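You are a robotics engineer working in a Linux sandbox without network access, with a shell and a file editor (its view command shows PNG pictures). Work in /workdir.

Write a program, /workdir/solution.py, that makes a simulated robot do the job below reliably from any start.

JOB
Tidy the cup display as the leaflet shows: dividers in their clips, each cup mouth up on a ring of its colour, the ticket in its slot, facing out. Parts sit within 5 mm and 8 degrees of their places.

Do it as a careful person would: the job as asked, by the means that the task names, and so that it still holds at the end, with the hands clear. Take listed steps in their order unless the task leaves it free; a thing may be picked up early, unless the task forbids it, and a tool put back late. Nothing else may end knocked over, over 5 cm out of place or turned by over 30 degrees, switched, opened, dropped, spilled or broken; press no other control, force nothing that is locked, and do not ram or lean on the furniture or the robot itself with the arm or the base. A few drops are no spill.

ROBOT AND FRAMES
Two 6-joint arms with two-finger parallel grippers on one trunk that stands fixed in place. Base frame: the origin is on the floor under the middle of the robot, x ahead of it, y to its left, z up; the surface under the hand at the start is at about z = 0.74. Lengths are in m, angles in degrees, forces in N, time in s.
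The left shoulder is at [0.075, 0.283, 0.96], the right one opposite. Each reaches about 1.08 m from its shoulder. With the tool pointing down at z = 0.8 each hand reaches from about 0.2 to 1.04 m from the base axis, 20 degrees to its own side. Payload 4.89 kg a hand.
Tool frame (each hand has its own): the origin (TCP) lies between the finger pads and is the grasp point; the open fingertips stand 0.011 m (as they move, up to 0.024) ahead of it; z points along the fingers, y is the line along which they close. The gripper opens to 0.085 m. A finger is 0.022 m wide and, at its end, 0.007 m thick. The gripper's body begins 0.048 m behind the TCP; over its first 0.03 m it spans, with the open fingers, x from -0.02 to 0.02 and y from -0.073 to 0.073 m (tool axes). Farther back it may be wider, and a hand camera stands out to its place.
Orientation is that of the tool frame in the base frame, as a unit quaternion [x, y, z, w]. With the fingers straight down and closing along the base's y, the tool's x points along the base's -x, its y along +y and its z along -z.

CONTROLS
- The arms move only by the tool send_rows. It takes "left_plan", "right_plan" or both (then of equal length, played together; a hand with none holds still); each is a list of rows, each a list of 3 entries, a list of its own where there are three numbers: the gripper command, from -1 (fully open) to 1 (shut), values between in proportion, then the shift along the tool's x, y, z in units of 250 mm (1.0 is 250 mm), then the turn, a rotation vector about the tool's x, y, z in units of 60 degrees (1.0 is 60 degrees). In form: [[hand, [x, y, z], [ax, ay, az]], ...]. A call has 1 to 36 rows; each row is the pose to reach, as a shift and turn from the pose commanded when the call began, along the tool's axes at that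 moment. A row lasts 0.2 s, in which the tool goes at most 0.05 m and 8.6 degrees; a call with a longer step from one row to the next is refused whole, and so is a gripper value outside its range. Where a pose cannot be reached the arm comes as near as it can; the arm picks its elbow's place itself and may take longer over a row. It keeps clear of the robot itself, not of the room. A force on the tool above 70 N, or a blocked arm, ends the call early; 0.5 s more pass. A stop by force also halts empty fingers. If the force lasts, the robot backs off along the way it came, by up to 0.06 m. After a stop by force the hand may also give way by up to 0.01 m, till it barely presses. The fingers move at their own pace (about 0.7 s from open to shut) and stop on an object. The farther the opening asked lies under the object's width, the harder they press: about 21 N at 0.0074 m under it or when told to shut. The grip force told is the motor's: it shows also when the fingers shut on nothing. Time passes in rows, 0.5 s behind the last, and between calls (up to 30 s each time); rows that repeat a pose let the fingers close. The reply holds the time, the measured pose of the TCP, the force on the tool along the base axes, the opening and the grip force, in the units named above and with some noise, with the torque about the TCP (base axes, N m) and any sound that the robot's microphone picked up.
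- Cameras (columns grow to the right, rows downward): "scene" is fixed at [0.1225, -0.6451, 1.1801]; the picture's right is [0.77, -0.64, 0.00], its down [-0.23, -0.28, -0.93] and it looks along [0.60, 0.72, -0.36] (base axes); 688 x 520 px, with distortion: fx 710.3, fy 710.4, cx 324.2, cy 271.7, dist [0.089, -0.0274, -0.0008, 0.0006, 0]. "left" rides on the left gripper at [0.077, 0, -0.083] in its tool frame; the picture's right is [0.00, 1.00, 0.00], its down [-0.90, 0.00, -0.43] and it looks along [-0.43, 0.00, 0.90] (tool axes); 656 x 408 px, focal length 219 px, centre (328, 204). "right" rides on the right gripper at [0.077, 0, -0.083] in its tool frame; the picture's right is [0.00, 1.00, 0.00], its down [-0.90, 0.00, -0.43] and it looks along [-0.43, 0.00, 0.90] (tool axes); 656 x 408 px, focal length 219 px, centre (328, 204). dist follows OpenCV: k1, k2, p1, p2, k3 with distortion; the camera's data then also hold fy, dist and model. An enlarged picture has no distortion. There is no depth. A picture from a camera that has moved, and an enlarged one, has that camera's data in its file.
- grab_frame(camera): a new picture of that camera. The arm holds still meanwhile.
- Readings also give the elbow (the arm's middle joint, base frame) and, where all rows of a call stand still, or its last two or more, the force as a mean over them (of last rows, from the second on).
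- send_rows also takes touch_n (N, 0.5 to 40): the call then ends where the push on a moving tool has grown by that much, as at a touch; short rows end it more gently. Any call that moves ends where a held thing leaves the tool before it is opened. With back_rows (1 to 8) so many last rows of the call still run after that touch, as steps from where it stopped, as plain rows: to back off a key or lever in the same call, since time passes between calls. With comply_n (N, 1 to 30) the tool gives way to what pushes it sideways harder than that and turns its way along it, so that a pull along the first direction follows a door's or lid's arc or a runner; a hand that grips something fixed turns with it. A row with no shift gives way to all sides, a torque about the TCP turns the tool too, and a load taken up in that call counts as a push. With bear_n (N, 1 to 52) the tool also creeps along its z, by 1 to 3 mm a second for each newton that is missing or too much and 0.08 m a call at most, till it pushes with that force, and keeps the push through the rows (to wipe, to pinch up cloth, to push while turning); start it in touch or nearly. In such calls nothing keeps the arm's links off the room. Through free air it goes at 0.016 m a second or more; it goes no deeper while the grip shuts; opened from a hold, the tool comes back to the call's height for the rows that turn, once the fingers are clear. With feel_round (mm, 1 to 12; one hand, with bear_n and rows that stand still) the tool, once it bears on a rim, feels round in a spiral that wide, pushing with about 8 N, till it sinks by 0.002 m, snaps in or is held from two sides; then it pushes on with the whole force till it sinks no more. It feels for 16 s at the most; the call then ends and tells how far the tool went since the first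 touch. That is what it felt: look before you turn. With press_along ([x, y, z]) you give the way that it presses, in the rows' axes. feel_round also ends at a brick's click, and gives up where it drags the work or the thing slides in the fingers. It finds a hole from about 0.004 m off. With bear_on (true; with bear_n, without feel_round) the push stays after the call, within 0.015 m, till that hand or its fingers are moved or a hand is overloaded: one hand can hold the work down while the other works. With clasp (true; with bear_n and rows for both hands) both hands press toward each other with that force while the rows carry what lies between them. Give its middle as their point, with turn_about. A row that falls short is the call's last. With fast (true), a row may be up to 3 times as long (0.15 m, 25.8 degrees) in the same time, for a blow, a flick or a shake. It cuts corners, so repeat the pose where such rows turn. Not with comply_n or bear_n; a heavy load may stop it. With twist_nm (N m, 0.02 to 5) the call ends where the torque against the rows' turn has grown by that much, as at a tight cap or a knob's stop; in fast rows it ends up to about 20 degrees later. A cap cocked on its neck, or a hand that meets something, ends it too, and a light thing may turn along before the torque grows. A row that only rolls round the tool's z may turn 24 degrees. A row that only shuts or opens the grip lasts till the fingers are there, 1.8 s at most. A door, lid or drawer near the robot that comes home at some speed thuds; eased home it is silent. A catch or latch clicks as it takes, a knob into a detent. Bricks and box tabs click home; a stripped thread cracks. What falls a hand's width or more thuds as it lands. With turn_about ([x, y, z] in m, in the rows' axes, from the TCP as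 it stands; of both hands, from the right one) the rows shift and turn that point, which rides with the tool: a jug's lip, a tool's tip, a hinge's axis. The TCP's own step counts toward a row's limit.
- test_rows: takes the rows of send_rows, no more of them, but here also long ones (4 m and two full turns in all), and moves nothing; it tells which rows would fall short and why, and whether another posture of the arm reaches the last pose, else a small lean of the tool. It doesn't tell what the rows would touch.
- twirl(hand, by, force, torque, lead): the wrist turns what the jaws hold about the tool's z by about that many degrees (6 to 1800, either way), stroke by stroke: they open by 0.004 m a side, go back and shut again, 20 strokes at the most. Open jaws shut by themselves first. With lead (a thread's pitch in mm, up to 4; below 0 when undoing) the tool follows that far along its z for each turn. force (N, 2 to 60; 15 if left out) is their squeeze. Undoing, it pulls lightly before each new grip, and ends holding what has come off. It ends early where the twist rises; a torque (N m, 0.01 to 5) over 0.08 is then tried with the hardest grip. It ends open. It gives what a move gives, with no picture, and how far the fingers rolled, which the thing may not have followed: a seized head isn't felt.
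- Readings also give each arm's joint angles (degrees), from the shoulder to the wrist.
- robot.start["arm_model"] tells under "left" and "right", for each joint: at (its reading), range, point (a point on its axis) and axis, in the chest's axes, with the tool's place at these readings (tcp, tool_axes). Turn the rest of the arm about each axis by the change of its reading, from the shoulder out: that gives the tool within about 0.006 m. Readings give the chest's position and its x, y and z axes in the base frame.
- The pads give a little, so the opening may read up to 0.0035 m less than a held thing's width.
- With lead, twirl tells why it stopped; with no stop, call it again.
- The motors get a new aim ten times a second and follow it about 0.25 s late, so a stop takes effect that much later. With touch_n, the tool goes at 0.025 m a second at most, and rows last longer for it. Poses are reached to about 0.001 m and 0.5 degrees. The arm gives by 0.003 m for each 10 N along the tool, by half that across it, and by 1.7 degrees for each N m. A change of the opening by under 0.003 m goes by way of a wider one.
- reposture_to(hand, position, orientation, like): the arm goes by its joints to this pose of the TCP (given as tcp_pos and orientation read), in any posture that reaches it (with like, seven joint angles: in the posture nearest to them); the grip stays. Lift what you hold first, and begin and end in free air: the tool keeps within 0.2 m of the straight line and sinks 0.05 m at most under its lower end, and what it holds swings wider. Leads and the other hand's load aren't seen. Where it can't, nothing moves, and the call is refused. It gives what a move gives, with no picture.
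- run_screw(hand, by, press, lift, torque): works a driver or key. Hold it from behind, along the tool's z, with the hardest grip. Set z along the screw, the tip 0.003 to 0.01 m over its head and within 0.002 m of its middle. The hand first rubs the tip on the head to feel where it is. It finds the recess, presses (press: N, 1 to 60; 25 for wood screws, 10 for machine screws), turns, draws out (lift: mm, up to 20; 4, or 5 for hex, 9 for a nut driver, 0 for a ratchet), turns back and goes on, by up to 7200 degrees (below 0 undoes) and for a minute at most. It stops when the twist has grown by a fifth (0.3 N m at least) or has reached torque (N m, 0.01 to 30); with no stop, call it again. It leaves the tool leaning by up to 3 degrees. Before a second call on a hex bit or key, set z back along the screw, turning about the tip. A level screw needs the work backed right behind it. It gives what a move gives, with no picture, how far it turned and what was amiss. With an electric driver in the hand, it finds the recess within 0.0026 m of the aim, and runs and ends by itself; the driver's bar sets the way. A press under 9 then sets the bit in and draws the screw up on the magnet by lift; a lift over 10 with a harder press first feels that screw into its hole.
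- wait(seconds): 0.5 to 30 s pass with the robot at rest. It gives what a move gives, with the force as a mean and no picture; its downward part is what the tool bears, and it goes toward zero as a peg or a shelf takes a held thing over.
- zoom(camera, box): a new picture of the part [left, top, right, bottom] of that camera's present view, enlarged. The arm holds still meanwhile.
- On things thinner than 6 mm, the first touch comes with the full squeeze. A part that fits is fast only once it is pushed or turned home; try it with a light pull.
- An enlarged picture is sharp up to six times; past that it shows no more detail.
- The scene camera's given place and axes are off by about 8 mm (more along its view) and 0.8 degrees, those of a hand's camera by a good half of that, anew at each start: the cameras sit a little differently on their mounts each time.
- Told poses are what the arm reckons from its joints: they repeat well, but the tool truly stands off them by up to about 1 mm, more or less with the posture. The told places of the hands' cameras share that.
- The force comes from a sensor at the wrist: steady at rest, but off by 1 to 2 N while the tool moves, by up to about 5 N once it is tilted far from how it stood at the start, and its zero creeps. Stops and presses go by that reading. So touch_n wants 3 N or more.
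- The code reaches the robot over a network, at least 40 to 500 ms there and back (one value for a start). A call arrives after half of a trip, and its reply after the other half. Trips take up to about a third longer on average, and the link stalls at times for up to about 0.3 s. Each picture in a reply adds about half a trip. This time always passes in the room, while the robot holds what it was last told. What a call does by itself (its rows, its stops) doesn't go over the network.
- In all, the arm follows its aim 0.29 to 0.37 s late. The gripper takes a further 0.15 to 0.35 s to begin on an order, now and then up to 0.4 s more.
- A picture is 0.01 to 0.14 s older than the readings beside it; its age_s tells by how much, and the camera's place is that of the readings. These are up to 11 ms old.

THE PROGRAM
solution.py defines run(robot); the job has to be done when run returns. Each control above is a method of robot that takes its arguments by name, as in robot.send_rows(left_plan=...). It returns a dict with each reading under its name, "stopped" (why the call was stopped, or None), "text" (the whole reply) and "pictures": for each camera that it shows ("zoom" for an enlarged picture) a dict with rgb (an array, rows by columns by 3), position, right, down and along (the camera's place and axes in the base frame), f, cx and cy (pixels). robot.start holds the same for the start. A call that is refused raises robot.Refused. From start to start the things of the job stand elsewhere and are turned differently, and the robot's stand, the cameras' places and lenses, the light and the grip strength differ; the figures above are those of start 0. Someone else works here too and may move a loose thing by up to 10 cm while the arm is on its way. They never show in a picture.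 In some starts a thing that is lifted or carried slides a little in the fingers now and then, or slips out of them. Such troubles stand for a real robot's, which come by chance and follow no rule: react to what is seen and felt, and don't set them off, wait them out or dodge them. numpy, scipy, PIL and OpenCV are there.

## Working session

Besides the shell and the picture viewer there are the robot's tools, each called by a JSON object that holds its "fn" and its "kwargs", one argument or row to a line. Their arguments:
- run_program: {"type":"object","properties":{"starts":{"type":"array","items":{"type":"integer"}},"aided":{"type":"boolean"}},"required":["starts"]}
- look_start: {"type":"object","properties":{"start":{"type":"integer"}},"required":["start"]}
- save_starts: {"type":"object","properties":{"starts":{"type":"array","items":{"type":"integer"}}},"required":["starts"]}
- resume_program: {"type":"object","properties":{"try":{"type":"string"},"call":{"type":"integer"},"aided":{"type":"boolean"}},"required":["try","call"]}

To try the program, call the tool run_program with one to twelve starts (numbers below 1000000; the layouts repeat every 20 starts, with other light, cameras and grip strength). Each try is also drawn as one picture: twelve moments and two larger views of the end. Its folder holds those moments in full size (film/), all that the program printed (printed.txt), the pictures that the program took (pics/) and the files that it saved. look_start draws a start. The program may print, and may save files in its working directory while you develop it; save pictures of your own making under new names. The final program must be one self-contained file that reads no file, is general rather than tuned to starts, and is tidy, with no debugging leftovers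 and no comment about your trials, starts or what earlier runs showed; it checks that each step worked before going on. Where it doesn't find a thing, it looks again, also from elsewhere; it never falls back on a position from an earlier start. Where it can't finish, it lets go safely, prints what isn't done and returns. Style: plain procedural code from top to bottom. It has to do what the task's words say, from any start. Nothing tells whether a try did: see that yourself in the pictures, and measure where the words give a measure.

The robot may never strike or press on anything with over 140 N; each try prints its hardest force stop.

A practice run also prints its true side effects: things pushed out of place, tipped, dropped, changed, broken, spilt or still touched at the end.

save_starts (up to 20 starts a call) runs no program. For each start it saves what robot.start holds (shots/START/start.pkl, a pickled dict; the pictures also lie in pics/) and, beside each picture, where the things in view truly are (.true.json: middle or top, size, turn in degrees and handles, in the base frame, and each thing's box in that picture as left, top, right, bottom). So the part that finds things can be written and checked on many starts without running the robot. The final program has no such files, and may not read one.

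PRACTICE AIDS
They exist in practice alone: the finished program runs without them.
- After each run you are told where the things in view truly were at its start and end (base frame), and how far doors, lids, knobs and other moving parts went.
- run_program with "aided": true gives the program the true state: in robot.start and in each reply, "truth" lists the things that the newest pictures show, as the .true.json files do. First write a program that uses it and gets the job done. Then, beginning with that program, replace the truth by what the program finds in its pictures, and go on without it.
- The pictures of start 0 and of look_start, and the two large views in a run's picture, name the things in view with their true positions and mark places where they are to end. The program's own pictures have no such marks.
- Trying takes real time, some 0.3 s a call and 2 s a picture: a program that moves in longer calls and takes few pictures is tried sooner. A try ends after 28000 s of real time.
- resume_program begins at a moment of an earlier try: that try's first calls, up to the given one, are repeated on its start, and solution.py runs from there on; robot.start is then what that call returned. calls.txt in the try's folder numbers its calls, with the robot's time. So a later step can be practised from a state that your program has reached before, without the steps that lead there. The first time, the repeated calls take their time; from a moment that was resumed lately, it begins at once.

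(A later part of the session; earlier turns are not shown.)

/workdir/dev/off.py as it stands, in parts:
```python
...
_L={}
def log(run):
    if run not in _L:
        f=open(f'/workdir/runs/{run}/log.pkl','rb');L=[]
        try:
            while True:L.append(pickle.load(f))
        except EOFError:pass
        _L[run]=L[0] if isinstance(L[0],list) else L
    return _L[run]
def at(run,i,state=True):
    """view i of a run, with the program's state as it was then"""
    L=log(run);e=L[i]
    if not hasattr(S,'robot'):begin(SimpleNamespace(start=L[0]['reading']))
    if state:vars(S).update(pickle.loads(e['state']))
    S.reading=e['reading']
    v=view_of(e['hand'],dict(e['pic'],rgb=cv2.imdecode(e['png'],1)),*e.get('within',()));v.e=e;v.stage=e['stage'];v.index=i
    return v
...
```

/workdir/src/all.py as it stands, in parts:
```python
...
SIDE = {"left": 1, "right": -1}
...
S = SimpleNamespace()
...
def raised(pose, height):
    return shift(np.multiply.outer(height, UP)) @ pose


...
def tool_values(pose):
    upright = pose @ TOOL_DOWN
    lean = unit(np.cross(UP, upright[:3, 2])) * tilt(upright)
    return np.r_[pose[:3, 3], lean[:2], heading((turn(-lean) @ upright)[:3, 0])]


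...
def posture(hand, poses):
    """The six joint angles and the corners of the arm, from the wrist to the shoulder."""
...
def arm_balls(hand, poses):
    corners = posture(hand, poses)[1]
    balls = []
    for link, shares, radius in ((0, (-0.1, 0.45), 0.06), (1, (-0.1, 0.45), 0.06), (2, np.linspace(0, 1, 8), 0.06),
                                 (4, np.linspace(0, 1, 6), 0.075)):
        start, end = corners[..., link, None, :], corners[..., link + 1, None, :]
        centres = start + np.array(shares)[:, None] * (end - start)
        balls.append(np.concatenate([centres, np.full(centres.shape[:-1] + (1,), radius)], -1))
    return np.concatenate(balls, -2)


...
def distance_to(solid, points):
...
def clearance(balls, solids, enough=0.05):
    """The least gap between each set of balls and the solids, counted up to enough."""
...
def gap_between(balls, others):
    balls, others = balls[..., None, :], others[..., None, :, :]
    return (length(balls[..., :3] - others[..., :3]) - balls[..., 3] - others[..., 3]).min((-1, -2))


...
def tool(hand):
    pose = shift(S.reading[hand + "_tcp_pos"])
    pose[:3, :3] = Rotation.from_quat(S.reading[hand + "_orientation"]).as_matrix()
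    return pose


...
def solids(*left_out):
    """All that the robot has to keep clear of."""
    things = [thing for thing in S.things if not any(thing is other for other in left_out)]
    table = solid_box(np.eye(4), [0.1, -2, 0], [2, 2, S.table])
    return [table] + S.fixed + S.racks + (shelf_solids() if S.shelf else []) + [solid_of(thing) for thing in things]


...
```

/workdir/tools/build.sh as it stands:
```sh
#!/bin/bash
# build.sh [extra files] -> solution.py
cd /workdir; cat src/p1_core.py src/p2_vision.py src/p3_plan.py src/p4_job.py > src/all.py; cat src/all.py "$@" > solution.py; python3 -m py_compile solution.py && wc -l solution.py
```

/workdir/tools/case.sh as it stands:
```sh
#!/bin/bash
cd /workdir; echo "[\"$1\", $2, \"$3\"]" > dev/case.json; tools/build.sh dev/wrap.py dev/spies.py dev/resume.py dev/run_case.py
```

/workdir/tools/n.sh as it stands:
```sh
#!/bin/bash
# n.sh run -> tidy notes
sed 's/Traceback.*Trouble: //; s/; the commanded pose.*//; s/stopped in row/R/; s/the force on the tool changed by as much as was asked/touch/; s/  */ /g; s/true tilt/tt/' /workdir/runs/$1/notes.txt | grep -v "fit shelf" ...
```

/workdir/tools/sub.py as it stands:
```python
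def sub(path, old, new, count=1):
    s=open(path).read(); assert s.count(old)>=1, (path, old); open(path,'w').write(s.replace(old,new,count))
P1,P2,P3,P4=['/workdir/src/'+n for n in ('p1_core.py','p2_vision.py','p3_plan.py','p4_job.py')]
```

{"fn": "resume_program", "kwargs": {
  "try": "026_start1",
  "call": 99,
  "aided": true
}}

```text
start 1: the program ran to its end; ended at 384 s after 88 calls; force stops 0; side effects: none; picture: runs/030_start1/film.png
truly, at the start (base frame, m): cup display shelf middle [0.686, -0.078, 0.766], turned -96.0 degrees; shelf divider middle [0.665, -0.35, 0.791], turned 0.0 degrees; shelf divider middle [0.665, -0.395, 0.791], turned 0.0 degrees; cup price ticket middle [0.645, -0.44, 0.767], turned -180.0 degrees; blue paper cup middle [0.466, 0.107, 0.765], turned -60.0 degrees; orange paper cup middle [0.442, 0.201, 0.771], turned 103.0 degrees; green paper cup middle [0.661, 0.125, 0.771], turned 85.0 degrees; blue paper cup middle [0.567, 0.235, 0.765], turned -153.0 degrees; orange paper cup middle [0.746, 0.132, 0.765], turned 14.0 degrees; green paper cup middle [0.772, 0.265, 0.765], turned -136.0 degrees; green paper cup middle [0.504, -0.277, 0.765], turned -88.0 degrees; blue paper cup middle [0.456, -0.053, 0.771], turned -135.0 degrees; orange paper cup middle [0.749, -0.282, 0.765], turned 43.0 degrees; name plate middle [0.555, -0.61, 0.764], turned -90.0 degrees; top rail middle [0.645, -0.64, 0.758], turned -90.0 degrees
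truly, at the end (base frame, m): cup display shelf middle [0.686, -0.078, 0.766], turned -96.0 degrees; shelf divider middle [0.707, 0.029, 0.797], turned -6.0 degrees; shelf divider middle [0.684, -0.188, 0.797], turned 174.0 degrees; cup price ticket middle [0.645, -0.44, 0.767], turned -180.0 degrees; blue paper cup middle [0.466, 0.107, 0.765], turned -60.0 degrees; orange paper cup middle [0.442, 0.201, 0.771], turned 103.0 degrees; green paper cup middle [0.661, 0.125, 0.771], turned 85.0 degrees; blue paper cup middle [0.567, 0.235, 0.765], turned -153.0 degrees; green paper cup middle [0.772, 0.265, 0.765], turned -136.0 degrees; green paper cup middle [0.504, -0.277, 0.765], turned -88.0 degrees; blue paper cup middle [0.456, -0.053, 0.771], turned -135.0 degrees; orange paper cup middle [0.723, -0.232, 0.771], turned 1.0 degrees; cup display leaflet middle [0.934, -0.08, 0.873], turned -90.0 degrees; figure cassette middle [0.74, -0.64, 0.796], turned -90.0 degrees; top rail middle [0.645, -0.64, 0.758], turned -90.0 degrees
PLACED [np.False_, np.True_]
```

```bash
cd /workdir; tools/n.sh 030_start1 260
```

```text
[c22 v9 t248] STOCK True 12 [('divider', [0.708, 0.03, 0.797], 0), ('ticket', [0.645, -0.44, 0.766], 1), ('green cup', [0.503, -0.277, 0.765], 83), ('green cup', [0.772, 0.264, 0.765], 83), ('green cup', [0.661, 0.125, 0.772], 0), ('orange cup', [0.747, 0.131,
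[c26 v11 t258] fit divider seen 0.87/122 moved [-0.4 1.2 -0.8] 1.0
[c26 v11 t258] read True
[c26 v11 t258] == PICKUP divider right slant 0 open 0.0105 shut 0 [-46. 0. -51.] toollean 71 score -13.8 prop [28. 14. -8.] at [ 666.6 -304.4 754.4] tilt 108.7 | err [-0.4 0.6 -0.6] tt 108 yaw 0.0
[c30 v12 t275] fit divider seen 1.00/77 moved [ 0.2 -0.3 0.1] 0.0
[c32 v12 t278] reached left [-0.1 0.8 -1.1] [-0.3 0.9 -0.7] at [ 666.8 -304.7 754.5] tilt 108.7 | err [-0.2 0.3 -0.5] tt 108 yaw 0.0
[c35 v12 t282] !! None ['the left forearm leant on something, up to 7 N']
[c35 v12 t285] propped 0.0726 15.8 [-1.3 2.2 20.3]
[c36 v12 t285] !! None ['the left forearm leant on something, up to 7 N']
[c38 v14 t289] fit divider seen 0.96/109 moved [ 1.2 -2.7 1.4] 1.0
[c39 v14 t289] !! None ['the left forearm leant on something, up to 6 N']
[c40 v14 t291] !! None ['the left forearm leant on something, up to 6 N']
[c40 v14 t292] reached right [-0.6 -0.1 0.1] [0. 0.2 2. ] at [ 668. -293.8 774.8] tilt 139.7 | err [ 0. -0.8 -0.2] tt 139 yaw 0.0
[c41 v14 t292] !! None ['the left forearm leant on something, up to 9 N']
[c41 v14 t294] back_off left 0.0718 15.4 [-2.2 5.4 18.8] | other 0.0027 21.0 [ 0.9 -1.7 1.1]
[c42 v14 t294] !! None ['the left forearm leant on something, up to 9 N']
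[c43 v14 t297] !! None ['the left forearm leant on something, up to 16 N']
[c54 v14 t316] lifted 0.0027 21.1 [0. 0.4 1.1]
[c59 v16 t327] fit divider seen 0.96/75 moved [ 0.4 -0.3 -0.3] 0.7
[c59 v16 t327] fit divider seen 0.97/75 moved [-7.2 -2.6 5.1] 8.1
[c59 v16 t327] fit divider seen 0.96/75 moved [ 7. 2.4 -6.7] 7.9
[c59 v16 t327] fit divider seen 0.63/79 moved [-15.5 -2.7 4.9] 12.5
[c59 v16 t327] fit divider seen 0.97/77 moved [ 12.2 5.6 -13.8] 15.9
[c60 v16 t333] studied hold [-46. -0.2 -51.6] lean 180 at [ 578.8 -119.9 1139.8] tilt 158.0 | err [ 0.8 -0.9 -0.2] tt 158 yaw 0.0
[c65 v18 t342] fit divider seen 0.98/62 moved [ 0.6 -0.7 0.3] 0.5
[c67 v18 t346] reached left [0.4 0.1 0.4] [-2. 3.3 -0.1] at [ 462.4 120.5 1040.3] tilt 108.8 | err [ 0.4 -0.5 1.3] tt 109 yaw 39.0
[c68 v18 t348] back_off right 0.0027 21.2 [0.7 1.5 1.3] | other 0.0027 20.5 [-1.9 2.2 0.1]
[c72 v18 t358] handed left hold [-0.1 0. 34.3] lean 28 0.0027 20.8 [-1.2 2.5 0.2]
[c78 v20 t372] fit divider seen 0.86/74 moved [ 4.8 -0.5 -1. ] 2.5
[c78 v20 t372] held (True,) 0.0027 20.8 at [ 687.4 -190. 861. ] tilt 2.6 | err [0.4 0. 1. ] tt 3 yaw 174.0
[c81 v22 t373] fit divider seen 0.96/70 moved [ 0.2 -0. -0.1] 0.3
[c81 v22 t373] held (True,) 0.0027 20.9 at [ 680.1 -189.3 843.3] tilt 0.1 | err [ 0.1 -0.3 1.3] tt 0 yaw 173.0
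[c84 v22 t377] !! R 1 (left hand): touch
[c84 v22 t380] letgo 0.0027 20.7 [-0.5 0.3 1. ] [0.9 0.4 0.3]
[c88 v24 t383] fit divider seen 0.94/102 moved [-0.2 1.1 -0.9] 1.9
[c88 v24 t383] done at [ 683.5 -188.3 796.6] tilt 1.8 | err [-0.5 -0.3 -0.4] tt 2 yaw 174.0 [ 0.6 1.6 -0.6]
```

```bash
cd /workdir/dev; cat > t17.py <<'E'
from off import *
v=at('030_start1',14)
for h in SIDE:
    T=tool(h); print(h,tool_values(T),S.reading[h+'_joint angles'],S.reading[h+'_elbow']); print(posture(h,T)[1])
T=tool('left'); b=arm_balls('left',T)
for so in solids():
    g=distance_to(so,b[:,:3])-b[:,3]
    if g.min()<0.08: print(so.pose[:3,3],so.half,g.min(),g.argmin())
print(gap_between(b,arm_balls('right',tool('right'))))
print(S.leaflet)
E
python3 t17.py; ls ../runs/030_start1/film
```

```text
left [  0.64   -0.288   0.792 -46.924  -0.538  -0.125] [32.7, 63.6, 0.0, 64.7, 158.7, 52.4, 43.2] [0.376, 0.2079, 1.149]
[[ 0.638 -0.111  0.957]
 [ 0.566 -0.065  0.906]
 [ 0.638  0.048  0.906]
 [ 0.38   0.214  1.15 ]
 [ 0.307  0.102  1.15 ]
 [-0.012  0.307  0.96 ]]
right [ 0.713 -0.363  0.857 41.326  0.322  0.245] [-20.6, 34.9, 0.0, 92.8, 110.2, 52.0, -26.9] [0.29, -0.4989, 1.309]
[[ 0.714 -0.523  1.039]
 [ 0.625 -0.489  1.069]
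 [ 0.577 -0.615  1.069]
 [ 0.287 -0.505  1.309]
 [ 0.334 -0.38   1.309]
 [ 0.107 -0.295  0.96 ]]
[ 0.586 -0.068  0.761] [0.003 0.125 0.009] 0.07604959710854328 3
[0.708 0.03  0.797] [0.105 0.002 0.045] 0.004767091303021859 4
[0.661 0.125 0.772] [0.029 0.029 0.032] 0.05538817446549017 4
[ 0.456 -0.053  0.772] [0.029 0.029 0.032] 0.06833340076112138 2
0.2568382721729958
[[ 0.862 -0.004  0.506  0.833]
 [ 0.003  1.     0.002 -0.08 ]
 [-0.506  0.     0.862  0.74 ]
 [ 0.     0.     0.     1.   ]]
00_203s.png
01_216s.png
02_231s.png
03_245s.png
04_258s.png
05_274s.png
06_289s.png
07_307s.png
08_327s.png
09_345s.png
10_366s.png
11_384s.png
```

View /workdir/runs/030_start1/film.png

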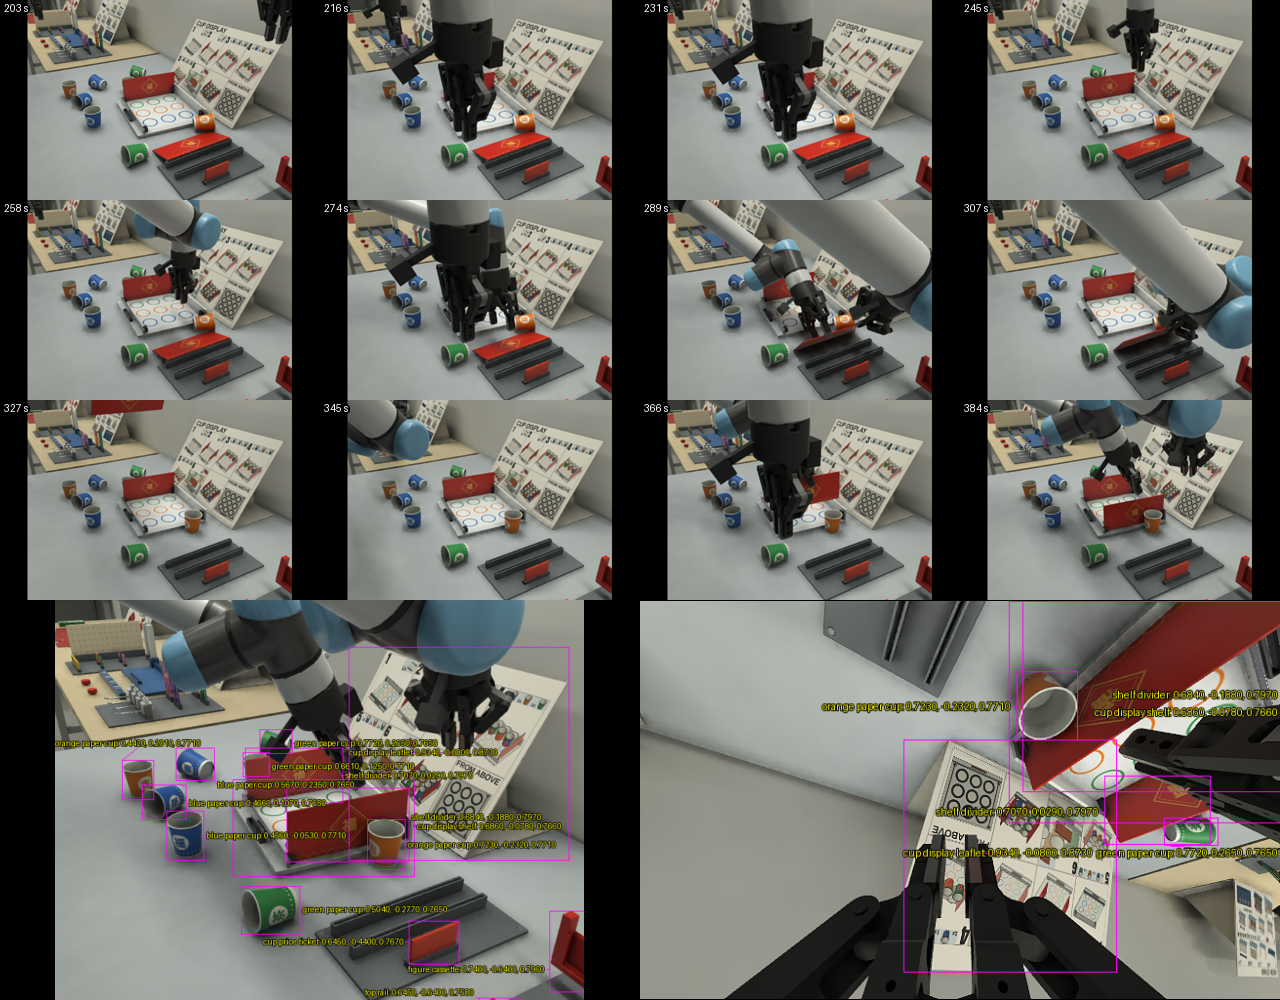

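```bash
cd /workdir; grep -c "leant" runs/*/notes.txt | grep -v ":0"; grep -h "leant" runs/0[012][0-8]*/notes.txt | cut -c1-200 | head; cd dev; cat > t20.py <<'E'
from off import *
import glob
# least arm clearance in the views of full runs
for d in sorted(glob.glob('/workdir/runs/023_*'))[:11]:
    run=d.split('/')[-1]; L=log(run); g=[]
    for e in L[25::3]:
        vars(S).update(pickle.loads(e['state'])); S.reading=e['reading']
        g.append(min(clearance(arm_balls(h,raised(tool(h),-0.06 if h==e['hand'] else 0)),solids(),0.1) for h in SIDE))
    print(run,np.sort(g)[:4]); _L=None
    import off; off._L.clear()
E
python3 t20.py
```

```text
runs/030_start1/notes.txt:7
023_start20 [0.014 0.017 0.023 0.049]
023_start21 [0.02  0.05  0.082 0.085]
023_start22 [-0.021  0.029  0.03   0.057]
023_start23 [0.005 0.009 0.027 0.041]
023_start24 [-0.005  0.004  0.009  0.014]
023_start28 [-0.017 -0.008 -0.006  0.008]
023_start31 [0.005 0.013 0.025 0.028]
023_start32 [0.03  0.036 0.039 0.047]
023_start34 [-0.019  0.013  0.013  0.015]
023_start36 [0.015 0.03  0.045 0.047]
023_start37 [-0.002  0.001  0.018  0.019]
```

```bash
cd /workdir; cat > /tmp/e3.py <<'E'
import sys; sys.path.insert(0,'/workdir/tools')
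from sub import *
sub(P1,'''    for link, shares, radius in ((0, (-0.1, 0.45), 0.06), (1, (-0.1, 0.45), 0.06), (2, np.linspace(0, 1, 8), 0.06),
                                 (4, np.linspace(0, 1, 6), 0.075)):''','''    for link, shares, radius in ((0, (-0.1, 0.45), 0.06), (1, (-0.1,), 0.068), (1, (0.45, 1.05), 0.078),
                                 (2, np.linspace(0.14, 1, 7), 0.06), (4, np.linspace(0, 1, 6), 0.075)):''')
E
python3 /tmp/e3.py; tools/build.sh; cd dev; time python3 dry.py 2>&1 | cut -c1-330; cd ..; tools/case.sh 026_start1 132 ticket
```

```text
1893 solution.py
025_start0 divider ok ['hand_over'] 2
025_start2 divider ok ['prop_up', 'hand_over'] 2
026_start1 divider ok ['prop_up', 'hand_over'] 5
026_start3 divider ok [] 1
026_start4 divider ok [] 1
026_start5 divider ok ['prop_up', 'hand_over'] 8
026_start6 divider ok ['take'] 0
026_start7 divider ok ['prop_up', 'hand_over'] 9
026_start8 divider ok [] 1
026_start9 divider ok ['hand_over'] 3
026_start10 divider ok ['prop_up', 'hand_over'] 2
026_start19 divider ok [] 1
026_start1 ticket ok ['hand_over'] 2
026_start4 ticket ok ['hand_over'] 2
026_start7 ticket ok [('hit', 'pick_up', 'left', -7)] 1
026_start9 ticket Trouble('no way was found to pick up the ticket') place_plate>recover>make_room ['move_cup', 'take'] 1
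026_start19 ticket ok ['move_cup', 'take', 'hand_over', ('self', 'hand_over', 'left', 5), 'hand_over'] 3
2006 solution.py
real	0m43.537s
user	0m43.071s
sys	0m0.502s
```

{"fn": "resume_program", "kwargs": {
  "try": "026_start1",
  "call": 132,
  "aided": true
}}

```text
start 1: the program ran to its end; ended at 408 s after 73 calls; force stops 0; side effects: none; picture: runs/031_start1/film.png
truly, at the start (base frame, m): cup display shelf middle [0.686, -0.078, 0.766], turned -96.0 degrees; shelf divider middle [0.665, -0.35, 0.791], turned 0.0 degrees; shelf divider middle [0.665, -0.395, 0.791], turned 0.0 degrees; cup price ticket middle [0.645, -0.44, 0.767], turned -180.0 degrees; blue paper cup middle [0.466, 0.107, 0.765], turned -60.0 degrees; orange paper cup middle [0.442, 0.201, 0.771], turned 103.0 degrees; green paper cup middle [0.661, 0.125, 0.771], turned 85.0 degrees; blue paper cup middle [0.567, 0.235, 0.765], turned -153.0 degrees; orange paper cup middle [0.746, 0.132, 0.765], turned 14.0 degrees; green paper cup middle [0.772, 0.265, 0.765], turned -136.0 degrees; green paper cup middle [0.504, -0.277, 0.765], turned -88.0 degrees; blue paper cup middle [0.456, -0.053, 0.771], turned -135.0 degrees; orange paper cup middle [0.749, -0.282, 0.765], turned 43.0 degrees; name plate middle [0.555, -0.61, 0.764], turned -90.0 degrees; top rail middle [0.645, -0.64, 0.758], turned -90.0 degrees
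truly, at the end (base frame, m): cup display shelf middle [0.686, -0.078, 0.766], turned -96.0 degrees; shelf divider middle [0.708, 0.03, 0.797], turned -6.0 degrees; shelf divider middle [0.667, -0.305, 0.755], turned 0.0 degrees; cup price ticket middle [0.573, -0.066, 0.773], turned -96.0 degrees; blue paper cup middle [0.466, 0.107, 0.765], turned -60.0 degrees; orange paper cup middle [0.442, 0.201, 0.771], turned 103.0 degrees; green paper cup middle [0.661, 0.125, 0.771], turned 85.0 degrees; blue paper cup middle [0.567, 0.235, 0.765], turned -153.0 degrees; orange paper cup middle [0.746, 0.132, 0.765], turned 14.0 degrees; green paper cup middle [0.772, 0.265, 0.765], turned -136.0 degrees; green paper cup middle [0.504, -0.277, 0.765], turned -88.0 degrees; blue paper cup middle [0.456, -0.053, 0.771], turned -135.0 degrees; orange paper cup middle [0.761, -0.241, 0.765], turned 52.0 degrees; cup display leaflet middle [0.934, -0.08, 0.873], turned -90.0 degrees
PLACED [np.True_]
```

```bash
cd /workdir; tools/n.sh 031_start1 260
```

```text
[c22 v9 t310] STOCK True 12 [('divider', [0.708, 0.03, 0.797], 0), ('green cup', [0.503, -0.277, 0.765], 83), ('green cup', [0.772, 0.264, 0.765], 83), ('green cup', [0.661, 0.125, 0.772], 0), ('orange cup', [0.747, 0.131, 0.765], 83), ('orange cup', [0.442, 0
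[c26 v11 t322] fit ticket seen 0.87/149 moved [ 0.3 0.1 -0.4] 0.4
[c26 v11 t322] read False
[c26 v11 t322] == PICKUP ticket left slant 0 open 0.079 shut 0.061000000000000006 [-0. 18. -7.] toollean 16 score -11.1 prop None at [ 588.2 -138. 767.4] tilt 105.8 | err [ 0.2 -0. -0.6] tt 76 yaw -140.0
[c29 v12 t334] fit ticket seen 1.00/75 moved [ 0.1 -0. -0. ] 0.0
[c31 v12 t337] reached left [ 1. -0.3 0.2] [-0.2 1.9 0.3] at [ 588.3 -138.1 767.4] tilt 105.8 | err [ 0.3 -0.1 -0.6] tt 76 yaw -140.0
[c41 v12 t348] lifted 0.0699 25.4 [-0.2 1.2 -0.7]
[c46 v14 t358] fit ticket seen 0.84/126 moved [-0.8 -1.6 0.2] 7.8
[c46 v14 t358] fit ticket seen 0.84/126 moved [-1.3 -2.9 2.5] 0.9
[c46 v14 t358] fit ticket seen 0.84/128 moved [-0.2 -0.7 -2.2] 15.7
[c46 v14 t358] fit ticket seen 0.83/127 moved [-1.7 -4.5 4.6] 8.2
[c46 v14 t358] fit ticket seen 0.83/128 moved [ 0.6 -0.1 -4.7] 23.7
[c46 v14 t358] read True
[c47 v14 t362] studied hold [ -0.8 -19.9 3.8] lean 78 at [ 578.9 -121.5 1040.5] tilt 18.6 | err [-0.1 -2.5 0.5] tt 17 yaw 10.0
[c52 v16 t374] fit ticket seen 0.73/109 moved [ 2.9 0. -0.8] 6.8
[c54 v16 t378] reached right [-0.2 -0.2 0.3] [-0.1 0.6 0.4] at [ 462.5 120.1 1139.6] tilt 21.1 | err [ 0.5 -0.9 -0.4] tt 22 yaw -63.0
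[c55 v16 t380] back_off left 0.0699 25.9 [-0.2 3. -1. ] | other 0.0042 22.1 [-1.2 0.2 0.6]
[c59 v16 t388] handed right hold [ 0.2 0. 26.6] lean 0 0.0042 22.7 [0. 0.9 0.5]
[c64 v18 t399] fit ticket seen 0.89/85 moved [0. 0.1 3. ] 1.9
[c64 v18 t399] held (True,) 0.0042 22.2 at [572. -67.9 811.6] tilt 2.0 | err [ 0. -0.9 2.6] tt 0 yaw -96.0
[c67 v20 t400] fit ticket seen 0.98/61 moved [-0. -0. -2.2] 0.9
[c67 v20 t400] held (True,) 0.0042 22.7 at [573.6 -66.3 792.5] tilt 0.9 | err [-0.4 -0.3 0.5] tt 2 yaw -96.0
[c69 v20 t402] !! R 1 (right hand): touch
[c69 v20 t404] letgo 0.0042 22.5 [ 0. -0.4 0.8] [-0.4 0.2 0.3]
[c73 v22 t407] fit ticket seen 0.99/88 moved [ 0.1 -0. -0.2] 0.5
[c73 v22 t407] done at [573.2 -66.4 773.4] tilt 0.6 | err [ 0.2 -0.4 0.4] tt 0 yaw -96.0 [0.1 0.4 0.1]
```

```bash
cd /workdir; for f in runs/01[3-9]*/notes.txt runs/02[0-3]*/notes.txt; do if grep -q "has left the fingers" $f; then echo "## $f"; grep -B7 -m3 "has left the fingers" $f | grep "TAKE\|gripped\|left the\|!!" | sed 's/Traceback.*| [<a-z_>.]*Trouble//' | cut -c1-210; fi; done 2>/dev/null | head -90
```

```text
## runs/013_start0/notes.txt
[c85 v37 t193] == TAKE green cup left lean 6 final True goal [0.757 0.087 0.784] tilt 0 score -0.1 at [889.  310.2 771.6] tilt 0.0 | err [-0.   0.2  0.6] true tilt 0 yaw 8.0
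[c92 v38 t211]    gripped 0.0043 18.5
[c95 v39 t213]    !! stopped in row 15 (left hand): the held thing left the tool; the commanded pose is now the measured one ['stopped in row 15 (left hand): the held thing left the tool; the commanded pose is 
[c96 v40 t216] TROUBLE : the green cup has left the fingers | 
[c339 v117 t708] == TAKE blue cup left lean 53 final False goal [0.658 0.365 0.772] tilt 0 score -6.0 at [658.2 346.2 765.1] tilt 83.0 | err [0.2 0.2 0.1] true tilt 83 yaw 179.0
[c344 v118 t719]    !! stopped in row 2 (left hand): the held thing left the tool; the commanded pose is now the measured one ['stopped in row 2 (left hand): the held thing left the tool; the commanded pose is 
[c345 v118 t724]    gripped 0.0493 0.1
[c349 v120 t730] TROUBLE : the blue cup has left the fingers | 
## runs/013_start1/notes.txt
[c66 v32 t150] == TAKE divider right lean 0 final 1 goal [0.707 0.03  0.797] tilt 0 score -0.4 at [ 664.8 -350.4  791.2] tilt 0.2 | err [-0.2 -0.4  0.2] true tilt 0 yaw 0.0
[c72 v33 t171]    gripped 0.0027 20.9
[c74 v33 t172]    !! stopped in row 17 (right hand): the held thing left the tool; the commanded pose is now the measured one ['stopped in row 17 (right hand): the held thing left the tool; the commanded pose i
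[c75 v34 t176] TROUBLE : the divider has left the fingers | 
## runs/013_start4/notes.txt
[c246 v86 t461] == TAKE orange cup left lean 67 final False goal [0.625 0.286 0.771] tilt 0 score -9.0 at [810.9 167.  764.3] tilt 83.0 | err [-1.1  0.  -0.7] true tilt 83 yaw -18.0
[c252 v87 t473]    gripped 0.048 2.4
[c253 v88 t473] TROUBLE : the orange cup has left the fingers | 
[c254 v88 t473]    !! stopped in row 1 (left hand): the held thing left the tool; the commanded pose is now the measured one ['stopped in row 1 (left hand): the held thing left the tool; the commanded pose is n
[c277 v98 t519] == TAKE orange cup left lean 67 final False goal [0.625 0.286 0.771] tilt 0 score -9.3 at [812.5 167.4 764.3] tilt 83.0 | err [-0.5  0.4 -0.7] true tilt 83 yaw -18.0
[c283 v99 t540]    !! stopped in row 2 (left hand): the held thing left the tool; the commanded pose is now the measured one ['stopped in row 2 (left hand): the held thing left the tool; the commanded pose is n
[c284 v99 t544]    gripped 0.0476 2.4
[c285 v100 t544] TROUBLE : the orange cup has left the fingers | 
[c286 v100 t544]    !! stopped in row 1 (left hand): the force on the tool changed by as much as was asked; the commanded pose now lies on the row's line, as far along as the tool got ["stopped in row 1 (left h
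[c309 v110 t589] == TAKE orange cup left lean 67 final False goal [0.625 0.286 0.771] tilt 0 score -9.1 at [812.  167.1 764.3] tilt 83.0 | err [-1.   0.1 -0.7] true tilt 83 yaw -18.0
[c315 v111 t609]    !! stopped in row 2 (left hand): the held thing left the tool; the commanded pose is now the measured one ['stopped in row 2 (left hand): the held thing left the tool; the commanded pose is 
[c316 v111 t612]    gripped 0.0476 1.9
[c317 v112 t612] TROUBLE : the orange cup has left the fingers | 
## runs/013_start8/notes.txt
[c215 v77 t496] == TAKE blue cup left lean 67 final False goal [0.63  0.41  0.772] tilt 0 score -6.2 at [618.6 391.5 765.2] tilt 83.0 | err [-0.4 -0.5  0.2] true tilt 83 yaw -156.0
[c220 v78 t507]    !! stopped in row 2 (left hand): the held thing left the tool; the commanded pose is now the measured one ['stopped in row 2 (left hand): the held thing left the tool; the commanded pose is n
[c221 v78 t512]    gripped 0.0468 0.2
[c222 v79 t512] TROUBLE : the blue cup has left the fingers | 
[c652 v237 t1501] == TAKE orange cup left lean 6 final True goal [0.589 0.085 0.784] tilt 0 score -0.1 at [705.5 309.2 771.7] tilt 0.0 | err [1.5 0.2 0.7] true tilt 0 yaw -55.0
[c658 v238 t1515]    gripped 0.0043 39.9
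[c661 v239 t1517]    !! stopped in row 2 (left hand): the held thing left the tool; the commanded pose is now the measured one ['stopped in row 2 (left hand): the held thing left the tool; the commanded pose is
[c662 v240 t1518] TROUBLE : the orange cup has left the fingers | 
## runs/020_start13/notes.txt
[c213 v82 t417] == TAKE orange cup left lean 6 final 1 goal [ 0.665 -0.004  0.783] tilt 0 score -0.0 at [528.4 385.9 771.4] tilt 0.0 | err [-0.6 -0.1  0.4] true tilt 0 yaw 119.0
[c219 v83 t429]    gripped 0.0047 26.3 under 0
[c221 v83 t430]    !! stopped in row 13 (left hand): the held thing left the tool; the commanded pose is now the measured one ['stopped in row 13 (left hand): the held thing left the tool; the commanded pose is
[c221 v83 t434] TROUBLE : the orange cup has left the fingers | 
## runs/020_start15/notes.txt
[c151 v47 t305] == TAKE green cup left lean 6 final 1 goal [0.673 0.061 0.784] tilt 0 score -0.0 at [800.  388.6 771.6] tilt 0.0 | err [-1.  -0.4  0.6] true tilt 0 yaw -180.0
[c157 v48 t317]    gripped 0.0048 25.2 under 0
[c159 v48 t318]    !! stopped in row 11 (left hand): the held thing left the tool; the commanded pose is now the measured one ['stopped in row 11 (left hand): the held thing left the tool; the commanded pose is
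[c159 v48 t321] TROUBLE : the green cup has left the fingers | 
## runs/020_start19/notes.txt
[c382 v78 t782]    gripped 0.0533 0.9 under -1.5
[c391 v80 t799] == TAKE orange cup right lean 6 final 1 goal [0.663 0.026 0.784] tilt 0 score -0.1 at [ 736.  -159.9  771.9] tilt 0.0 | err [-0.  -0.9  0.9] true tilt 0 yaw -150.0
[c397 v81 t814] TROUBLE : the orange cup has left the fingers | 
## runs/020_start5/notes.txt
[c91 v36 t237]    gripped 0.0044 32.7 under 0
[c99 v38 t252] == TAKE blue cup right lean 6 final 1 goal [0.71  0.015 0.784] tilt 0 score -0.0 at [ 543.1 -112.6  771.8] tilt 0.0 | err [0.1 0.4 0.8] true tilt 0 yaw -11.0
[c106 v39 t272] TROUBLE : the blue cup has left the fingers | 
```

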